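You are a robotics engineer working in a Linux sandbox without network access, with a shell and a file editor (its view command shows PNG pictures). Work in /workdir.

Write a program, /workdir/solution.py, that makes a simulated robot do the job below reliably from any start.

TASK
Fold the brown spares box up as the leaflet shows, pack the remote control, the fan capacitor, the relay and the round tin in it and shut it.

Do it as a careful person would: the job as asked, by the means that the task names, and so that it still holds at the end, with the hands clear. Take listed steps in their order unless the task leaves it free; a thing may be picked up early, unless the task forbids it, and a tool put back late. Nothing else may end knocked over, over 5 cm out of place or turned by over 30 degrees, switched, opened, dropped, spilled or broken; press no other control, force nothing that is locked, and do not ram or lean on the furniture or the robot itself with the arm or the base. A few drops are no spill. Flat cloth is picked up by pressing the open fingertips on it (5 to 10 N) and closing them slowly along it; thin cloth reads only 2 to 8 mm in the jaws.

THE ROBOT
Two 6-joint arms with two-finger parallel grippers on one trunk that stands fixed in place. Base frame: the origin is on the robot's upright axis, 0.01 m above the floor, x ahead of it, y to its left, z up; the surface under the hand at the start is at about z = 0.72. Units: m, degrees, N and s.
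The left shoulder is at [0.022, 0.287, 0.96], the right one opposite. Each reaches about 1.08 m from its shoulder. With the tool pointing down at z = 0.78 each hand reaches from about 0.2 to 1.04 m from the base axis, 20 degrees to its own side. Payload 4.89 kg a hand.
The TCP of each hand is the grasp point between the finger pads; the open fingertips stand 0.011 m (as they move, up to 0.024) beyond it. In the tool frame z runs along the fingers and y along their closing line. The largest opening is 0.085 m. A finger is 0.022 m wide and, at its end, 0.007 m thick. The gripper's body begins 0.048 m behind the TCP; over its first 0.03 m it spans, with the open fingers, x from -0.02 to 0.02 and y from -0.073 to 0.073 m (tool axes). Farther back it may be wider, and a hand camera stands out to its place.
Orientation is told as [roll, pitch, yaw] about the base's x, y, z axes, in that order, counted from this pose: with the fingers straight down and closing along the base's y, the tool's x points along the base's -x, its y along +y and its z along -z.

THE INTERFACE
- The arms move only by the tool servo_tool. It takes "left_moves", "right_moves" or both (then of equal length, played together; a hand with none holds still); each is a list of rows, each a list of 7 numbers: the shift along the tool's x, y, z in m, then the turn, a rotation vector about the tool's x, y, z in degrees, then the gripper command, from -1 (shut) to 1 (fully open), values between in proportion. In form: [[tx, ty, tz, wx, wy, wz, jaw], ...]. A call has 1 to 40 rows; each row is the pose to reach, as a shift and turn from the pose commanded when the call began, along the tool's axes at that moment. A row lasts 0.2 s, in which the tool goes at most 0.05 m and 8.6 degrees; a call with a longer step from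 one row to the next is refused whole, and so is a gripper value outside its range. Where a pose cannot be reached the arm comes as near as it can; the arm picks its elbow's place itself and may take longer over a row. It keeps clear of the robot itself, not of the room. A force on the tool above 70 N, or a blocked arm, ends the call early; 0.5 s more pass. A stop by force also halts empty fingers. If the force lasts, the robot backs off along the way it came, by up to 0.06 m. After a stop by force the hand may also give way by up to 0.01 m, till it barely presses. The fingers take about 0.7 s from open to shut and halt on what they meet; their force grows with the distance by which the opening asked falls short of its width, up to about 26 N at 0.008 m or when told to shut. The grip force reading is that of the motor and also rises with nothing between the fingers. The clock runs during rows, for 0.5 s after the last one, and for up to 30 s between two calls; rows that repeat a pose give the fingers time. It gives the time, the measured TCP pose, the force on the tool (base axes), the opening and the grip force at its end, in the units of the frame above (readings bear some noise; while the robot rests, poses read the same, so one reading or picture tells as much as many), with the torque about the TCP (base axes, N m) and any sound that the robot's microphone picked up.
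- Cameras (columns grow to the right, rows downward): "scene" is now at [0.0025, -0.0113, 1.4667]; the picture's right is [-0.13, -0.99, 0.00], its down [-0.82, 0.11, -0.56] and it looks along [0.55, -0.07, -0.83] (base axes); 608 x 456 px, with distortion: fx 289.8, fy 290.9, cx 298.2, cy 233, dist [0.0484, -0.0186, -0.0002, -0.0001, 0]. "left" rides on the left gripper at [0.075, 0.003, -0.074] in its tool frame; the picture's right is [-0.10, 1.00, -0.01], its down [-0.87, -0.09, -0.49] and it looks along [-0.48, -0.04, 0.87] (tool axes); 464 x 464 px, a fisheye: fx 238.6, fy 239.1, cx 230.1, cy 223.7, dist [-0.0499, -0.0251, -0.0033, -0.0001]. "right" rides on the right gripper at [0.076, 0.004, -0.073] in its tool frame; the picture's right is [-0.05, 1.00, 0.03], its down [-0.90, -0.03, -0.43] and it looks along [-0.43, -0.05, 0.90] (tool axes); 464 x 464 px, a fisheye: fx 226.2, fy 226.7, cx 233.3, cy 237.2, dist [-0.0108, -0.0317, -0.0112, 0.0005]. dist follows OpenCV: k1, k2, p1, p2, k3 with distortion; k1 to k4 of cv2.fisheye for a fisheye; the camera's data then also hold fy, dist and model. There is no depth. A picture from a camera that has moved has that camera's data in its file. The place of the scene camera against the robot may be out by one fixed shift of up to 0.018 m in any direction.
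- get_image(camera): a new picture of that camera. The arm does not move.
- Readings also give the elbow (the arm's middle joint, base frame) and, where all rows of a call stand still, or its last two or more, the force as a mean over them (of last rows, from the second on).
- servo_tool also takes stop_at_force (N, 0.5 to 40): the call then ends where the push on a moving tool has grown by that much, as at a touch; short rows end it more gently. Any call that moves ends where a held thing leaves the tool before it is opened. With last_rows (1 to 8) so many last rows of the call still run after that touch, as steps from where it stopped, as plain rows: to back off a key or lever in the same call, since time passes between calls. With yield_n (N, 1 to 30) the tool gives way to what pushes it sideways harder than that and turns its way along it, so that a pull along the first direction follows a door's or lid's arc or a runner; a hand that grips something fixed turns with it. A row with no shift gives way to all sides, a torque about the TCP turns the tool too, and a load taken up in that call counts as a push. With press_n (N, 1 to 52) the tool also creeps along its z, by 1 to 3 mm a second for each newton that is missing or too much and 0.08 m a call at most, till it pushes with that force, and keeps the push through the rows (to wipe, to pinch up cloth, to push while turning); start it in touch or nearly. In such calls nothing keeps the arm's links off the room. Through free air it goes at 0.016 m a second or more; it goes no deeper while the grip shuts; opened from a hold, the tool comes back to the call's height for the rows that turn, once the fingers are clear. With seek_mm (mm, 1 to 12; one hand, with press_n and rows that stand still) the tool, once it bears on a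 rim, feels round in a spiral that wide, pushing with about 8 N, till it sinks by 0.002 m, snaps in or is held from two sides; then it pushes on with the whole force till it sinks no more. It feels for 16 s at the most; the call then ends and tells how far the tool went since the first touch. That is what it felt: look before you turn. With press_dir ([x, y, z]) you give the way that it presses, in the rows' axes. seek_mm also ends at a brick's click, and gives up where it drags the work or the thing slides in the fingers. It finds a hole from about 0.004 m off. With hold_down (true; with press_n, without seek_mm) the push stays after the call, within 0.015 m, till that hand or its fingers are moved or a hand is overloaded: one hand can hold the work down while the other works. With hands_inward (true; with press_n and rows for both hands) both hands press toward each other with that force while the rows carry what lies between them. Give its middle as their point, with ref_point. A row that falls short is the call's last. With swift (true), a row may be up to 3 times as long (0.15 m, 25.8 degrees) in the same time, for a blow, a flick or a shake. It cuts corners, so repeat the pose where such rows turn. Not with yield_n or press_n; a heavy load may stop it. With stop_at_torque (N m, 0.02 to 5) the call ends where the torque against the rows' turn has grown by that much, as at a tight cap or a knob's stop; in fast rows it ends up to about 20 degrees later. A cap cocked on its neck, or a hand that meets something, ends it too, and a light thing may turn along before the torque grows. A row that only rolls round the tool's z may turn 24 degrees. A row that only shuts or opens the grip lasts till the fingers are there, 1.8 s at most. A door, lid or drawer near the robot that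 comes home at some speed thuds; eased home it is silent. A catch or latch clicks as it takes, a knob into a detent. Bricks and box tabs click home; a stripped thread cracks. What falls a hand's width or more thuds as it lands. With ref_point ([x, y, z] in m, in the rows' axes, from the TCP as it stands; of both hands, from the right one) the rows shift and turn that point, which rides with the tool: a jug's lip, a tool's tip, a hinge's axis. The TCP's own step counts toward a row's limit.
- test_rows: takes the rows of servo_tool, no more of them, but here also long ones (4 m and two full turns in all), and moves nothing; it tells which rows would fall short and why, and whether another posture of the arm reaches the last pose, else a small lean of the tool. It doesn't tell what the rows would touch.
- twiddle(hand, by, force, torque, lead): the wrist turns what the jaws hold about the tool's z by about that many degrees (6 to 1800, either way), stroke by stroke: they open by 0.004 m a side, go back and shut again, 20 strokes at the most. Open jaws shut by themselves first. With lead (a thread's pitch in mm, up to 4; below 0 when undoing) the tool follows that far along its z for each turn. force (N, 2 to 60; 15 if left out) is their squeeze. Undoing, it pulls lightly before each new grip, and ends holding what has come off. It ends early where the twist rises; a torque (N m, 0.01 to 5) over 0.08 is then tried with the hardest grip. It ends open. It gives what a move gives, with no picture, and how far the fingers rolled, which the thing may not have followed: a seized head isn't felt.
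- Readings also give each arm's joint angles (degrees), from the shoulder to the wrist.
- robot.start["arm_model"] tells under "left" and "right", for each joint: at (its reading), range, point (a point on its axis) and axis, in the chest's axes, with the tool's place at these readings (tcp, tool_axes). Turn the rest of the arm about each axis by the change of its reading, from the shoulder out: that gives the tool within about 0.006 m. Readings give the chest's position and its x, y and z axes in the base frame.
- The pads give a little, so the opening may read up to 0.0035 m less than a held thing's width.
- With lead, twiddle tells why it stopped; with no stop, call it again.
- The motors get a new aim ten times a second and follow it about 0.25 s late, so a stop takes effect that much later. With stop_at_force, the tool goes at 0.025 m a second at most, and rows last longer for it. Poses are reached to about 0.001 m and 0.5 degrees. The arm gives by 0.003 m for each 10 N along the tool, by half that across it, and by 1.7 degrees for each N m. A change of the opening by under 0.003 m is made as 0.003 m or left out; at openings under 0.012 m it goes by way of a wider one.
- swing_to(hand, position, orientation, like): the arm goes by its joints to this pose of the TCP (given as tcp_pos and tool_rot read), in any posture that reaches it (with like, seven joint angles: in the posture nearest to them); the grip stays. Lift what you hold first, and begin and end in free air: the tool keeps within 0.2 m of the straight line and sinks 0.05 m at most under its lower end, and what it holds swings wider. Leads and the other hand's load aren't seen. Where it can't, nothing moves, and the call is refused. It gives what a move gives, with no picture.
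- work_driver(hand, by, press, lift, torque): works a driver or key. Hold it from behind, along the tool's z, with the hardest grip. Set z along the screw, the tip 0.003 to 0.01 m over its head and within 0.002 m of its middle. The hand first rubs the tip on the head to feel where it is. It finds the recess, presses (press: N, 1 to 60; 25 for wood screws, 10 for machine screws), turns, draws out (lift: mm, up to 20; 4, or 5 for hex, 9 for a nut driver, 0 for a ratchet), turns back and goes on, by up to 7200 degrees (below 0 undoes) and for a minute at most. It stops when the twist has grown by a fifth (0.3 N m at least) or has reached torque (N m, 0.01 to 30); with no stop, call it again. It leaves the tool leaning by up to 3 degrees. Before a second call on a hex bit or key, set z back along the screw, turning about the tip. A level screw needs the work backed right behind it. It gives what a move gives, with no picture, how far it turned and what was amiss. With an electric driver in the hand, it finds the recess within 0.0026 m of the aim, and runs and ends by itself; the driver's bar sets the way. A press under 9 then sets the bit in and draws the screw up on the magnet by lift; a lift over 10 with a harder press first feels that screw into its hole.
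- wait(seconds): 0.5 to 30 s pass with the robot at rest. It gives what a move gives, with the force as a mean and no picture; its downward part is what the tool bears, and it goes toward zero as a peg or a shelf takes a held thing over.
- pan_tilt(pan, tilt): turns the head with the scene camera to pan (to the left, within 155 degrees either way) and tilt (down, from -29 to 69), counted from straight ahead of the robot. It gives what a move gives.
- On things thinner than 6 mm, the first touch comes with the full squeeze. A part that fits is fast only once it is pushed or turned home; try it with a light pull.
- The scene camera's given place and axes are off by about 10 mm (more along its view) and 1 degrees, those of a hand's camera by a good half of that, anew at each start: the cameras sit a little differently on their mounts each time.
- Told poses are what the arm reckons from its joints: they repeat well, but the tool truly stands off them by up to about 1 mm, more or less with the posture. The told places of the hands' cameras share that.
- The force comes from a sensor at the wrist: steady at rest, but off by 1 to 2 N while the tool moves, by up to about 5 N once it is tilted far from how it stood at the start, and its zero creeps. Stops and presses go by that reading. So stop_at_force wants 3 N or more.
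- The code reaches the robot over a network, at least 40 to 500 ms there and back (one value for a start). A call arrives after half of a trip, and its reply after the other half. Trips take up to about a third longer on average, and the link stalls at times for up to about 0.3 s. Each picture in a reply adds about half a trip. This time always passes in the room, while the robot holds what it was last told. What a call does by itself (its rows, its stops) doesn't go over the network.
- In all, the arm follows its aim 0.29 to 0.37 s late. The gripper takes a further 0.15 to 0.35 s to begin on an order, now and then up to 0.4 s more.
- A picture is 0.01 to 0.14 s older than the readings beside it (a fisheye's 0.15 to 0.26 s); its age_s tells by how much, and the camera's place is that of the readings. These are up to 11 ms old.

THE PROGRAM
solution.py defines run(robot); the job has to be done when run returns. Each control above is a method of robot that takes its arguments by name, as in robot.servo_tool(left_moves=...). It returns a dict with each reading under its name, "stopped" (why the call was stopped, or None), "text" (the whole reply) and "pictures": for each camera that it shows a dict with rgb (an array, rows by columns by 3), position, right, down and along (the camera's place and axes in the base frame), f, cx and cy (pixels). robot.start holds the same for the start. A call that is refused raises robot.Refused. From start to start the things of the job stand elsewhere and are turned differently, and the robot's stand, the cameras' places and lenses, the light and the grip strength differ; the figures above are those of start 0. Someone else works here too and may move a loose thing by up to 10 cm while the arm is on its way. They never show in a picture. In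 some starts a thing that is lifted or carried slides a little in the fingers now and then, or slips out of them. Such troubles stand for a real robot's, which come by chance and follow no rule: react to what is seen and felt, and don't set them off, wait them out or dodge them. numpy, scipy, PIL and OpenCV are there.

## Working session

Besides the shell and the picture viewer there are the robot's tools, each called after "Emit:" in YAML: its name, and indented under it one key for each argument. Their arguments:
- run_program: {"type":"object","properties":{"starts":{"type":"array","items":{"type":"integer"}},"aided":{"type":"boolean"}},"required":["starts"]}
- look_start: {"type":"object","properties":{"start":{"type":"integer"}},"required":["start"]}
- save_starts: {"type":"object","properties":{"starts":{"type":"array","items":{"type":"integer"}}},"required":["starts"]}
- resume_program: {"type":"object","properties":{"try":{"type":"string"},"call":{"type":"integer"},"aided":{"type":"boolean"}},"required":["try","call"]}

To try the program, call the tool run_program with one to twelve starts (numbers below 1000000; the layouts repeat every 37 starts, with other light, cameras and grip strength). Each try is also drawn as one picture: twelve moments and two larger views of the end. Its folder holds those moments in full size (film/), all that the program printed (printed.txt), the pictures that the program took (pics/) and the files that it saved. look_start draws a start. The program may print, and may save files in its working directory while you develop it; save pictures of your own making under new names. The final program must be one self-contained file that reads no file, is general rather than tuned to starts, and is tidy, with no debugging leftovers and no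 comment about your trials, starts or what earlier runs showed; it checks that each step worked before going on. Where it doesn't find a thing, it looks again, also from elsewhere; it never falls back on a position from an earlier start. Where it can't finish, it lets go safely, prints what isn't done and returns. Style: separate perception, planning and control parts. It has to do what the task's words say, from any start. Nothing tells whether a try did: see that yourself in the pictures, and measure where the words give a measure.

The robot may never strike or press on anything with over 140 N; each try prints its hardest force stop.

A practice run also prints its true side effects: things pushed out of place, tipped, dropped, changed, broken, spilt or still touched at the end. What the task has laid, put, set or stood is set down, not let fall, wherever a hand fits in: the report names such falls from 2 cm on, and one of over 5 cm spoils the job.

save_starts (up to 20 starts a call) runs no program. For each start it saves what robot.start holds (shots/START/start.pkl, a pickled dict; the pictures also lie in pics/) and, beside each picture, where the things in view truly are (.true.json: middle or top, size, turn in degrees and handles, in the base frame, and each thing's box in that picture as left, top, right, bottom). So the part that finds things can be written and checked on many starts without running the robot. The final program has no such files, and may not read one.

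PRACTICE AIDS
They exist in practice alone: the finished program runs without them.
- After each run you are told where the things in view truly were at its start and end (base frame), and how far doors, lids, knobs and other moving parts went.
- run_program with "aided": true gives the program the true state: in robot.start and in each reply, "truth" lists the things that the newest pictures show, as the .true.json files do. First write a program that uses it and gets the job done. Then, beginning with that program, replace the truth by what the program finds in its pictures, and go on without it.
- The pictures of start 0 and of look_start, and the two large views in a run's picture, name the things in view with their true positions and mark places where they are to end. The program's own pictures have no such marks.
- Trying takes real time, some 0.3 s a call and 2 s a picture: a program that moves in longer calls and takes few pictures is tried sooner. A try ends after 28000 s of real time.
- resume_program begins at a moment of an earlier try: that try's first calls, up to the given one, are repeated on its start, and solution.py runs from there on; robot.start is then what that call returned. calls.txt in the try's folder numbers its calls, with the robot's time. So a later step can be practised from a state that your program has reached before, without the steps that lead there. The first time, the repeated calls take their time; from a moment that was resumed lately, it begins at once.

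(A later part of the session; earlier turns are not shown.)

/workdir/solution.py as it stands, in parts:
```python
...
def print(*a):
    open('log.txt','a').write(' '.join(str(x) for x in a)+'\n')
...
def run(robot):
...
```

```bash
cd /workdir && ls && cat lib0.py && cat lib1.py
```

```text
L
cam.py
lib0.py
lib1.py
mont.py
ov.py
pics
runs
shots
solution.py
st1.py
start0
t1.py
tr.py
v
import numpy as np, cv2, pickle
from scipy.spatial.transform import Rotation as Rot, Slerp
np.set_printoptions(precision=1,suppress=True,linewidth=200)
R0=np.diag([-1.,1,-1])
H=('left','right')
import time
T0=time.time()
def print(*a):
    open('log.txt','a').write(' '.join(str(x) for x in a)+'\n')
def rpy2R(r): return Rot.from_euler('xyz',r,degrees=True).as_matrix()@R0
def R2rpy(R): return Rot.from_matrix(R@R0.T).as_euler('xyz',degrees=True)
def rot(ax,deg): return Rot.from_euler(ax,deg,degrees=True).as_matrix()
def tiplen(w): return 11+np.sqrt(57.5**2-(w/2-5.5)**2)-44.0
PIV={'back wall':(0,71.5),'left side':(-96.5,0),'right side':(96.5,0),'front wall':(0,-71.5)}
SH={'left side':'LS','right side':'RS','left front ear':'LFE','right front ear':'RFE','front wall':'FW','wall top':'WT','inner wall':'IW','left back ear':'LBE','right back ear':'RBE','back wall':'BW','lid':'LID','left lid wing':'LW','right lid wing':'RW','lid flap':'FL'}
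def things(r):
    t=r['truth']
    if isinstance(t,dict): t=t.get('things',t)
    return {x['name']:x for x in t}
def boxpose(r):
    T=things(r); b=T['brown spares box']; A=[(0,0)];B=[b['centre'][:2]]
    for n,p in PIV.items():
        if 'brown spares box '+n in T: A.append(p);B.append(T['brown spares box '+n]['pivot'][:2])
    A=np.array(A,float);B=np.array(B)*1000
    a=A-A.mean(0);c=B-B.mean(0)
    yaw=np.degrees(np.arctan2((a[:,0]*c[:,1]-a[:,1]*c[:,0]).sum(),(a*c).sum())) if len(A)>2 else b['yaw']
    R=rot('z',yaw); o=np.r_[B.mean(0)-R[:2,:2]@A.mean(0),(b['foot_top_z'][0]+b['foot_top_z'][1]+b['centre'][2])/3*1000-1.5]
    return o,R
def O(yaw=0,lean=0,to=0):
    """hand yawed, then its wrist leaned toward direction 'to' (box frame)"""
    t=np.radians(to)
    return Rot.from_rotvec(np.radians(lean)*np.array([-np.sin(t),np.cos(t),0])).as_matrix()@rot('z',yaw)@R0
def W(p,R,w=0,at=(0,0,0)):
    """waypoint: the point 'at' (tool axes, from the middle of the tips) is at p"""
    return (np.array(p,float)-R@(np.array(at,float)+[0,0,tiplen(w)]),R,w)
class Arms:
    def __init__(s,robot,frame=None):
        s.r=robot; s.last=robot.start
        if 'left_tcp_pos' not in s.last: s.last=robot.wait(seconds=0.5)
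        s.o,s.R=frame or boxpose(s.last)
        s.cmd={h:s.meas(h) for h in H}
    def meas(s,h): return s.R.T@(np.array(s.last[h+'_tcp_pos'])*1000-s.o),s.R.T@rpy2R(s.last[h+'_tool_rot']),float(np.clip(s.last[h+'_grip_width']*1000,0,85))
    def tip(s,h):
        p,R,w=s.meas(h); return p+R[:,2]*tiplen(w)
    def F(s,h): return s.R.T@np.array(s.last[h+'_ft_force'])
    def go(s,left=None,right=None,v=40,w=8,hold=0,**kw):
        P={h:([p] if isinstance(p,tuple) else list(p)) for h,p in zip(H,(left,right)) if p is not None}
        n=max(len(p) for p in P.values())
        P={h:[s.cmd[h]]+p+[p[-1]]*(n-len(p)) for h,p in P.items()}
        D={h:[] for h in P}
        for i in range(n):
            rv={h:Rot.from_matrix(p[i][1].T@p[i+1][1]).as_rotvec() for h,p in P.items()}
            m=int(max(max(1,np.ceil(np.linalg.norm(p[i+1][0]-p[i][0])/v),np.ceil(np.degrees(np.linalg.norm(rv[h]))/w)) for h,p in P.items()))
            for h,p in P.items():
                for k in range(1,m+1):
                    f=k/m; D[h].append((p[i][0]*(1-f)+p[i+1][0]*f,p[i][1]@Rot.from_rotvec(rv[h]*f).as_matrix(),p[i+1][2]))
        for h in D: D[h]+=[D[h][-1]]*hold
        N=len(next(iter(D.values())))
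        for a in range(0,N,40):
            rows={}
            for h,d in D.items():
                p0,Ra,_=s.cmd[h]
                rows[h+'_moves']=[[float(x) for x in (*(Ra.T@(p-p0)/1000),*Rot.from_matrix(Ra.T@R).as_rotvec(degrees=True),np.clip(wd/42.5-1,-1,1))] for p,R,wd in d[a:a+40]]
            s.last=s.r.servo_tool(**rows,**kw)
            for h,d in D.items():
                s.cmd[h]=d[a:a+40][-1]
                if s.last['stopped'] or 'press_n' in kw or 'yield_n' in kw: s.cmd[h]=s.meas(h)[:2]+(s.cmd[h][2],)
            ex=[l for l in s.last['text'].split('\n') if not l.startswith(('left_','right_','chest','head','clock','left joints','right joints','stops so far'))]
            if ex: print('   !!',ex)
            if 'out of reach' in s.last['text'] or (s.last['stopped'] and 'stop_at_force' not in kw and 'held thing' not in s.last['text']): s.log('ABORT'); raise RuntimeError('abort')
            if 'now the measured' in s.last['text']: s.cmd={h:s.meas(h)[:2]+(s.cmd[h][2],) for h in H}
            if s.last['stopped']: break
        return s.last
    def ang(s,r=None):
        T=things(r or s.last)
        return ' '.join(f"{v}={T['brown spares box '+k]['now']:.1f}" for k,v in SH.items() if 'brown spares box '+k in T and abs(T['brown spares box '+k]['now'])>=0.2)
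    def log(s,tag='',hands=H):
        out=f"{tag} t={s.last['clock']:.0f}/{time.time()-T0:.0f} "
        for h in hands: out+=f"{h[0].upper()}{s.tip(h)} F{s.F(h)} "
        try:
            o,R=boxpose(s.last); d=s.R.T@(o-s.o); Rr=s.R.T@R
            out+=f"box{d} {np.degrees(np.arctan2(Rr[1,0],Rr[0,0])):.1f} tilt{things(s.last)['brown spares box']['tilt']} "
        except KeyError: pass
        print(out+s.ang())
    def pic(s,c):
        return s.r.get_image(camera=c)
HG={'LS':(None,(-96.5,0),(0,1)),'RS':(None,(96.5,0),(0,-1)),'FW':(None,(0,-71.5),(-1,0)),'BW':(None,(0,71.5),(1,0)),
'LFE':('LS',(0,-68.1),(-1,0)),'RFE':('RS',(0,-68.1),(-1,0)),'LBE':('LS',(0,68.1),(1,0)),'RBE':('RS',(0,68.1),(1,0)),
'WT':('FW',(0,-124.6),(-1,0)),'IW':('WT',(0,-131.3),(-1,0)),'LID':('BW',(0,124.6),(1,0)),
'LW':('LID',(-92,0),(0,1)),'RW':('LID',(92,0),(0,-1)),'FL':('LID',(0,257.9),(1,0))}
def frame(n,ang):
    if n is None: return np.zeros(3),np.eye(3)
    par,p,ax=HG[n]; o,R=frame(par,ang); p=np.r_[p,1.5]
    Q=Rot.from_rotvec(np.r_[ax,0]*np.radians(ang.get(n,0))).as_matrix()
    return o+R@(p-Q@p),R@Q
def pt(n,ang,q):
    o,R=frame(n,ang); return o+R@np.array(q,float)
def push(n,ang,q,Rh,w=0):
    o,R=frame(n,ang); d=Rh.T@R[:,2]
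    return W(o+R@np.array(q,float),Rh,w,at=(11*np.clip(d[0]*4,-1,1),(6+w/2)*np.clip(d[1]*4,-1,1),0))
def up(wp,dz,dx=0,dy=0): return (wp[0]+[dx,dy,dz],wp[1],wp[2])
def now(A):
    T=things(A.last); return {v:T['brown spares box '+k]['now'] for k,v in SH.items() if 'brown spares box '+k in T}
def rebase(A):
    o,R=boxpose(A.last); o[2]=A.o[2]
    A.cmd={h:(R.T@(A.R@p+A.o-o),R.T@A.R@Q,w) for h,(p,Q,w) in A.cmd.items()}; A.o,A.R=o,R
def mv(A,h,p,**k): return A.go(**{h:p},**k)
def mir(P,sx=1,sy=1): return np.array(P,float)[::int(sx*sy)]*[sx,sy]
def rect(x,y0,y1): return np.array([[-x,y0],[x,y0],[x,y1],[-x,y1]],float)
EAR=[(98.9,68.1),(148.7,68.1),(148.7,108),(138.7,127),(98.9,127)]
WING=[(92,128),(112,132),(122,139),(132,155),(139,174),(139,229),(92,247)]
SIDE=[(96.5,-68.1),(149.7,-68.1),(149.7,68.1),(96.5,68.1)]
POLY={None:rect(96.5,-71.5,71.5),'RS':mir(SIDE),'LS':mir(SIDE,-1),'RBE':mir(EAR),'LBE':mir(EAR,-1),'RFE':mir(EAR,1,-1),'LFE':mir(EAR,-1,-1),
'FW':rect(98,-124.6,-71.5),'WT':rect(94,-131.3,-124.6),'IW':rect(94,-183,-131.3),'BW':rect(98,71.5,124.6),'LID':rect(92,124.6,257.9),'RW':mir(WING),'LW':mir(WING,-1),
'FL':mir([(-90,257.9),(90,257.9),(78,302),(-78,302)])}
def outside(n,xy):
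    P=POLY[n]; E=np.roll(P,-1,0)-P; N=np.c_[E[:,1],-E[:,0]]/np.linalg.norm(E,axis=1)[:,None]
    return (xy@N.T-(P*N).sum(1)).max(-1)
def seg(a,b,r,n): return np.c_[np.linspace(a,b,n),np.full(n,r)]
def balls(w):
    t=tiplen(w); ze=t-44.5; y=w/2; f=1-w/85; S=[]
    for x in (-1,1):
        for yy in (y+0.5,y+6): S.append(seg((x*10.5,yy,t-.5),(x*10.5,yy,t-37),.5,14))
        S.append(seg((x*13.5,y+7.7,ze),(x*13.5,13.2,-77.5),6,7))
        S.append(seg((x*7,y+25.7,ze-6.5),(x*7,62-7*f,-87+24*f),6.5,6))
    S=np.vstack(S)
    return np.vstack([S,S*[1,-1,1,1],seg((0,0,-100),(0,0,-270),40,7),seg((81,-8,-84),(81,8,-84),24,2),[(55,0,-105,18)]])
def touch(n,ang,q,Rh,w=0,side=-1):
    """hand just touching panel n (outer face: side=-1), tip over the panel's point q"""
    o,R=frame(n,ang); B=balls(w); B=B[B[:,3]<1]; P=(B[:,:3]-[0,0,tiplen(w)])@(R.T@Rh).T+[q[0],q[1],0]
    m=outside(n,P[:,:2])<B[:,3]
    z=1.5+side*(1.5+(B[m,3]-side*P[m,2]).max())
    return W(o+R@np.array([q[0],q[1],z]),Rh,w)
def ik(h,p,R):
    s=1 if h=='left' else -1; B=np.array([60,s*420,960.]); z=R[:,2]; C=p-242*z; d=C-B
    rho=np.hypot(d[0],d[1]); hd=np.arctan2(d[1],d[0])+s*np.arcsin(min(1,134/rho))
    u=np.array([np.cos(hd),np.sin(hd),0]); n=-s*np.array([-u[1],u[0],0]); a=s*np.cross(n,z); a/=np.linalg.norm(a)
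    W2=C-100*a; W1=W2-134*n; r,zz=(W1-B)@u,(W1-B)[2]; D=np.hypot(r,zz)
    el=np.arctan2(zz,r)+np.arccos(np.clip((425**2+D*D-392**2)/(850*D),-1,1))
    E=B+425*(np.cos(el)*u+[0,0,np.sin(el)])
    q4=np.degrees(np.arccos(np.clip((D*D-425**2-392**2)/(2*425*392),-1,1))); q2=90-np.degrees(el)
    q=[-s*np.degrees(hd),q2,0,q4,q2+q4+np.degrees(np.arctan2(a[2],a@u)),np.degrees(np.arccos(n@z)),s*np.degrees(np.arctan2(np.cross(a,R[:,0])@z,-a@R[:,0]))]
    S=np.vstack([seg(W2-25*a,C,42,4),seg(W1-20*n,W2,42,5),seg(W1+7*n,E+7*n,42,10),seg(E,E+150*n,62,3),seg(E+138*n,B+138*n,58,8)])
    return 817-D,np.array(q),S
def body(A,h,wp):
    p,R,w=wp; m,q,S=ik(h,A.o+A.R@p,A.R@R); B=balls(w)
    return m,q,np.vstack([np.c_[B[:,:3]@R.T+p,B[:,3]],np.c_[(S[:,:3]-A.o)@A.R,S[:,3]]])
def gap(S,T): return (np.linalg.norm(S[:,None,:3]-T[None,:,:3],axis=2)-S[:,None,3]-T[None,:,3]).min()
def pgap(S,ang):
    out={}
    for n in POLY:
        o,R=frame(n,ang); P=(S[:,:3]-o)@R
        out[n]=(np.hypot(np.maximum(outside(n,P[:,:2]),0),P[:,2]-1.5)-1.5-S[:,3]).min()
    return out
def chk(A,l=None,r=None,ang=None):
    b=[body(A,h,wp or A.cmd[h]) for h,wp in zip(H,(l,r))]
    s=f'reach {b[0][0]:.0f} {b[1][0]:.0f} q7 {b[0][1][6]:.0f} {b[1][1][6]:.0f} gap {gap(b[0][2],b[1][2]):.0f}'
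    if ang is not None:
        for h,x in zip(H,b): s+=' '+h[0]+':'+','.join(f'{k}{v:.0f}' for k,v in pgap(x[2],ang).items() if v<6)
    return s
def glide(A,h,a,b,n=12):
    s=1 if h=='left' else -1
    q7=lambda p,R:ik(h,A.o+A.R@p,A.R@R)[1][6]
    q0,q1=q7(*a[:2]),q7(*b[:2]); rv=Rot.align_vectors([b[1][:,2]],[a[1][:,2]])[0].as_rotvec(); out=[]
    for f in np.arange(1,n+1)/n:
        p=a[0]*(1-f)+b[0]*f; R=Rot.from_rotvec(rv*f).as_matrix()@a[1]
        out.append((p,R@rot('z',-s*(q0*(1-f)+q1*f-q7(p,R))),b[2]))
    return out
def hop(A,left=None,right=None,z=110):
    P={}
    for h,b in zip(H,(left,right)):
        if b is None: continue
        a=A.cmd[h]; a1=up(a,max(0,z-a[0][2])); b1=up(b,max(0,z-b[0][2]))
        P[h]=[a1]+glide(A,h,a1,b1)+[b]
    g=min(gap(*[body(A,h,P[h][i] if h in P else A.cmd[h])[2] for h in H]) for i in range(14))
    print('  hop gap %.0f'%g,chk(A,left,right,now(A)))
    A.go(**P)
def hold(A,h,xy,Rh,other=None,z=110):
    b=touch(None,{},xy,Rh,side=1); o=H[1-H.index(h)]
    hop(A,**{h:up(b,5),o:other},z=z)
    mv(A,h,up(b,-10),v=2,hold=1); A.log('hold')
def wait(A,t): A.last=A.r.wait(seconds=t)
def lift(A,h,hinge,d,L,Rh,stages=((0,7,26),(4,6,60))):
    d=np.r_[d,0.]; hinge=np.r_[hinge,0.]; at=(-11*np.sign(Rh[:,0]@d),0,0); ez=np.array([0,0,1.]); z0=-1.5
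    g=lambda r,z:W(hinge+d*r+ez*z,Rh,at=at)
    hop(A,**{h:g(L+7,4)})
    for off,pre,top in stages:
        a0=np.arcsin(off/L); r=L-pre
        mv(A,h,[g(L+3,z0),g(r,z0)],v=1.5,hold=1); A.log('edge')
        arc=[g(r*np.cos(a),z0+r*(np.sin(a)-np.sin(a0))) for a in np.arange(a0,np.radians(top),3.5/L)[1:]]
        mv(A,h,arc,hold=1); A.log('arc')
        if top!=stages[-1][2]: mv(A,h,[g(L+6,r*np.sin(np.radians(top))-5),g(L+6,3)],v=8); A.log('rel')
    return g
def sweep(A,h,n,ang,q,Rh,a,t=0,back=50):
    f=lambda x:touch(n,{**ang,n:x},q,Rh)
    print('  sweep',chk(A,**{h[0]:f(a[-1])},ang={**ang,n:a[-1]}))
    mv(A,h,[f(x) for x in a],v=10,hold=1); A.log('to%d'%a[-1])
    if t: wait(A,t)
    if back: mv(A,h,[f(x) for x in np.arange(a[-1]-10,back-1,-10)],v=15,hold=1); A.log('rel')
def side(A,h,sg,y,Rh):
    n='LS' if sg<0 else 'RS'
    lift(A,h,(sg*96.5,y),(sg,0),53,Rh)
    sweep(A,h,n,{},(sg*138,y),Rh,range(80,141,10),6,70)
def sync(A,h): A.cmd[h]=A.meas(h)[:2]+(A.cmd[h][2],)
def look(A,c): A.pic(c); wait(A,.5)
def rollpose(fw,b,lam,yaw=180,d=35,x=0,slack=0):
    ang={'FW':fw,'WT':min(b,90),'IW':max(0,b-90)}; o,R=frame('IW',ang); P=o+R@[x,-131.3-d,0]; n=-R[:,2]
    ey=np.array([0,np.cos(np.radians(lam)),np.sin(np.radians(lam))]); T=P+n*max(0,-7*n@ey)
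    w=58 if b<80 else (T[1]+73)/ey[1]+slack
    return W(T-ey*w/2,O(yaw,lam,-90),w)
```

```bash
cd /workdir && cat L; for r in 021 025 027 031; do echo "=== $r"; python3 - <<EOF
import glob
f=glob.glob('runs/${r}_*/solution.py')[0]
s=open(f).read()
print(s[s.rfind('def run('):])
EOF
done; cat cam.py tr.py
```

```text
#!/bin/bash
d=$(ls -d runs/* | sort -V | tail -${1:-1} | head -1); echo $d; cat $(find $d -name log.txt) | cut -c1-${2:-330}
=== 021
def run(robot):
    A=Arms(robot); A.log('start')
    side(A,'left',1,20,O(0,10,180)); rebase(A)
    mv(A,'right',up(A.cmd['right'],60))
    hold(A,'left',(0,45),O(-30,25,150),W((130,-110,90),O(-90,25,-90))); rebase(A)
    A.pic('right'); wait(A,.5)
    for n,sx in (('RFE',1),('LFE',-1)):
        Rh=O(-90,25,-90); ang={'LS':81,'RS':81}; q=(sx*122,-110)
        hop(A,right=touch(n,{**ang,n:-15},q,Rh))
        sweep(A,'right',n,ang,q,Rh,range(0,91,10),0,0)
        sweep(A,'right',n,ang,q,Rh,range(100,141,10),6,60)
    mv(A,'right',up(A.cmd['right'],80)); A.pic('right')

=== 025
def run(robot):
    A=Arms(robot); A.log('start'); h='right'
    hop(A,right=W((0,-200,70),O(-90,2,90))); sync(A,h); look(A,h); rebase(A)
    at=(11,0,0)
    def g(r,a,lean=-2,dz=-1.5): return W((0,-71.5-r*np.cos(np.radians(a)),dz+r*np.sin(np.radians(a))),O(-90,lean,-90),at=at)
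    r=108
    mv(A,h,g(116,0,dz=3)); mv(A,h,[g(114,0),g(r,0)],v=1.5,hold=1); A.log('edge',(h,))
    mv(A,h,[g(r,a) for a in range(2,33,2)],hold=1); A.log('arc',(h,))
    mv(A,h,[g(r,10),g(116,0,dz=8),g(116,0,dz=3)],v=10);  A.log('rel',(h,)); mv(A,h,[g(114,0),g(r,0)],v=1.5,hold=1); A.log('edge',(h,))
    mv(A,h,[g(r,2),g(r,4)]+[g(r-(a-4)*.4,a,(a-4)*4.5) for a in range(5,15)],w=5,hold=1); A.log('scoop',(h,))
    mv(A,h,[g(96,22,45)],v=3,hold=1); A.log('in',(h,))
    mv(A,h,[g(88,30,45)],v=3,hold=1); A.log('in',(h,))
    mv(A,h,[g(86,a,45) for a in range(35,66,5)],hold=1); A.log('arc',(h,))
    mv(A,h,[g(65,70,45),g(45,75,45),W((0,-73,40),O(-90,45,-90),at=at)],v=6,hold=1); A.log('up',(h,))
    mv(A,h,[W((0,-71,40),O(-90,45,-90),at=at)],v=6,hold=1); A.log('up',(h,)); A.pic(h)
    wait(A,6)
    mv(A,h,g(70,30,45),v=8,hold=1); A.log('rel',(h,))
    mv(A,h,g(140,25,45)); A.log('rel',(h,));A.pic(h);A.pic('left')

=== 027
def run(robot):
    A=Arms(robot); A.log('start'); h='right'
    hop(A,right=up(rollpose(45,0,45),0,0,-60)); sync(A,h); look(A,h); rebase(A)
    mv(A,h,[rollpose(a,0,60-a/3) for a in range(45,91,5)],hold=1); A.log('up',(h,))
    for b0 in (0,30,60):
        mv(A,h,[rollpose(90,b0+k,30,slack=4) for k in (10,20,30)],hold=1); A.log('b%d'%(b0+30),(h,))
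    A.pic(h)
    for b0 in range(90,180,15):
        lam=lambda b:np.interp(b,(110,170),(30,0))
        L=[rollpose(90,b0+k,lam(b0+k)) for k in (5,10,15)]; print(chk(A,r=L[-1]))
        mv(A,h,L,hold=2); A.log('b%d w%.1f/%.1f f%.1f'%(b0+15,A.meas(h)[2],L[-1][2],A.last[h+'_finger_force']),(h,))
    p,R,w=A.cmd[h]; mv(A,h,(p,R,0),hold=3); A.log('squeeze w%.1f'%A.meas(h)[2],(h,)); A.pic(h)
    mv(A,h,(p,R,30),hold=3); A.log('open',(h,))
    mv(A,h,up(A.cmd[h],90)); A.log('out',(h,)); A.pic(h)

=== 031
def run(robot):
    A=Arms(robot); h='right'; lg=lambda t:A.log(t+' w%.1f f%.1f'%(A.meas(h)[2],A.last[h+'_finger_force'])); lg('start')
    f=lambda w,z=20,y=-73:W((0,y+max(w,9.7)/2,z),O(180),w)
    mv(A,h,[f(w) for w in (20,15,10,0)],v=2,hold=1); lg('sq')
    Rh=O(-90,35,180); g=lambda z:up(touch(None,{},(-65,-65),Rh,side=1),z-3)
    mv(A,'left',up(A.cmd['left'],30)); sync(A,'left')
    hop(A,left=g(66),z=90)
    mv(A,'left',g(39),v=2,hold=1); lg('dn')
    for w in (10,13,16):
        mv(A,h,W((0,-68.2,20),O(180),w),v=2,hold=1); lg('loosen')
    A.pic(h)
    mv(A,'left',g(90)); lg('up')
    p,R,w=A.cmd[h]
    mv(A,h,(p,R,30),hold=1); lg('open')
    mv(A,h,up(A.cmd[h],90)); lg('out'); A.pic(h)

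import numpy as np, cv2, json
def load(f):
    c=json.load(open(f[:-4]+'.json')); c={k:(np.array(v) if isinstance(v,list) else v) for k,v in c.items()}
    c['rgb']=cv2.imread(f)[:,:,::-1].copy(); return c
def project(c,P):
    P=np.asarray(P,float); d=P-c['position']
    x,y,z=d@c['right'],d@c['down'],d@c['along']; k=c['dist']
    if c['model']=='fisheye':
        r=np.hypot(x,y)+1e-12; t=np.arctan2(r,z); t2=t*t
        td=t*(1+t2*(k[0]+t2*(k[1]+t2*(k[2]+t2*k[3]))))
        td=np.where(t>1.25,9,td)
        u,v=x/r*td,y/r*td
    else:
        z=np.maximum(z,1e-6);a,b=x/z,y/z; r2=a*a+b*b
        g=1+r2*(k[0]+r2*(k[1]+r2*k[4])); g=np.where(r2>2.5,9,g)
        u=a*g+2*k[2]*a*b+k[3]*(r2+2*a*a); v=b*g+k[2]*(r2+2*b*b)+2*k[3]*a*b
    return np.stack([c['cx']+c['f']*u,c['cy']+c['fy']*v],-1)
def rays(c,uv):
    uv=np.asarray(uv,float).reshape(-1,1,2)
    K=np.array([[c['f'],0,c['cx']],[0,c['fy'],c['cy']],[0,0,1]])
    n=(cv2.fisheye.undistortPoints(uv,K,c['dist']) if c['model']=='fisheye' else cv2.undistortPoints(uv,K,c['dist']))[:,0]
    d=n[:,:1]*c['right']+n[:,1:]*c['down']+c['along']
    return d/np.linalg.norm(d,axis=1,keepdims=True)
def ortho(c,o,ex,ey,w,h,res):
    X,Y=np.meshgrid(np.arange(w)*res,np.arange(h)*res)
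    P=np.array(o)+X[...,None]*np.array(ex)+Y[...,None]*np.array(ey)
    uv=project(c,P).astype(np.float32)
    return cv2.remap(c['rgb'],uv[...,0],uv[...,1],cv2.INTER_CUBIC)
import json,pickle,numpy as np
def truth(s):
    T={}
    for c in ('scene','left','right'):
        for t in json.load(open(f'shots/{s}/pics/000_{c}.true.json'))['things']: T[t['name']]=t
    return T
def start(s): return pickle.load(open(f'shots/{s}/start.pkl','rb'))
```

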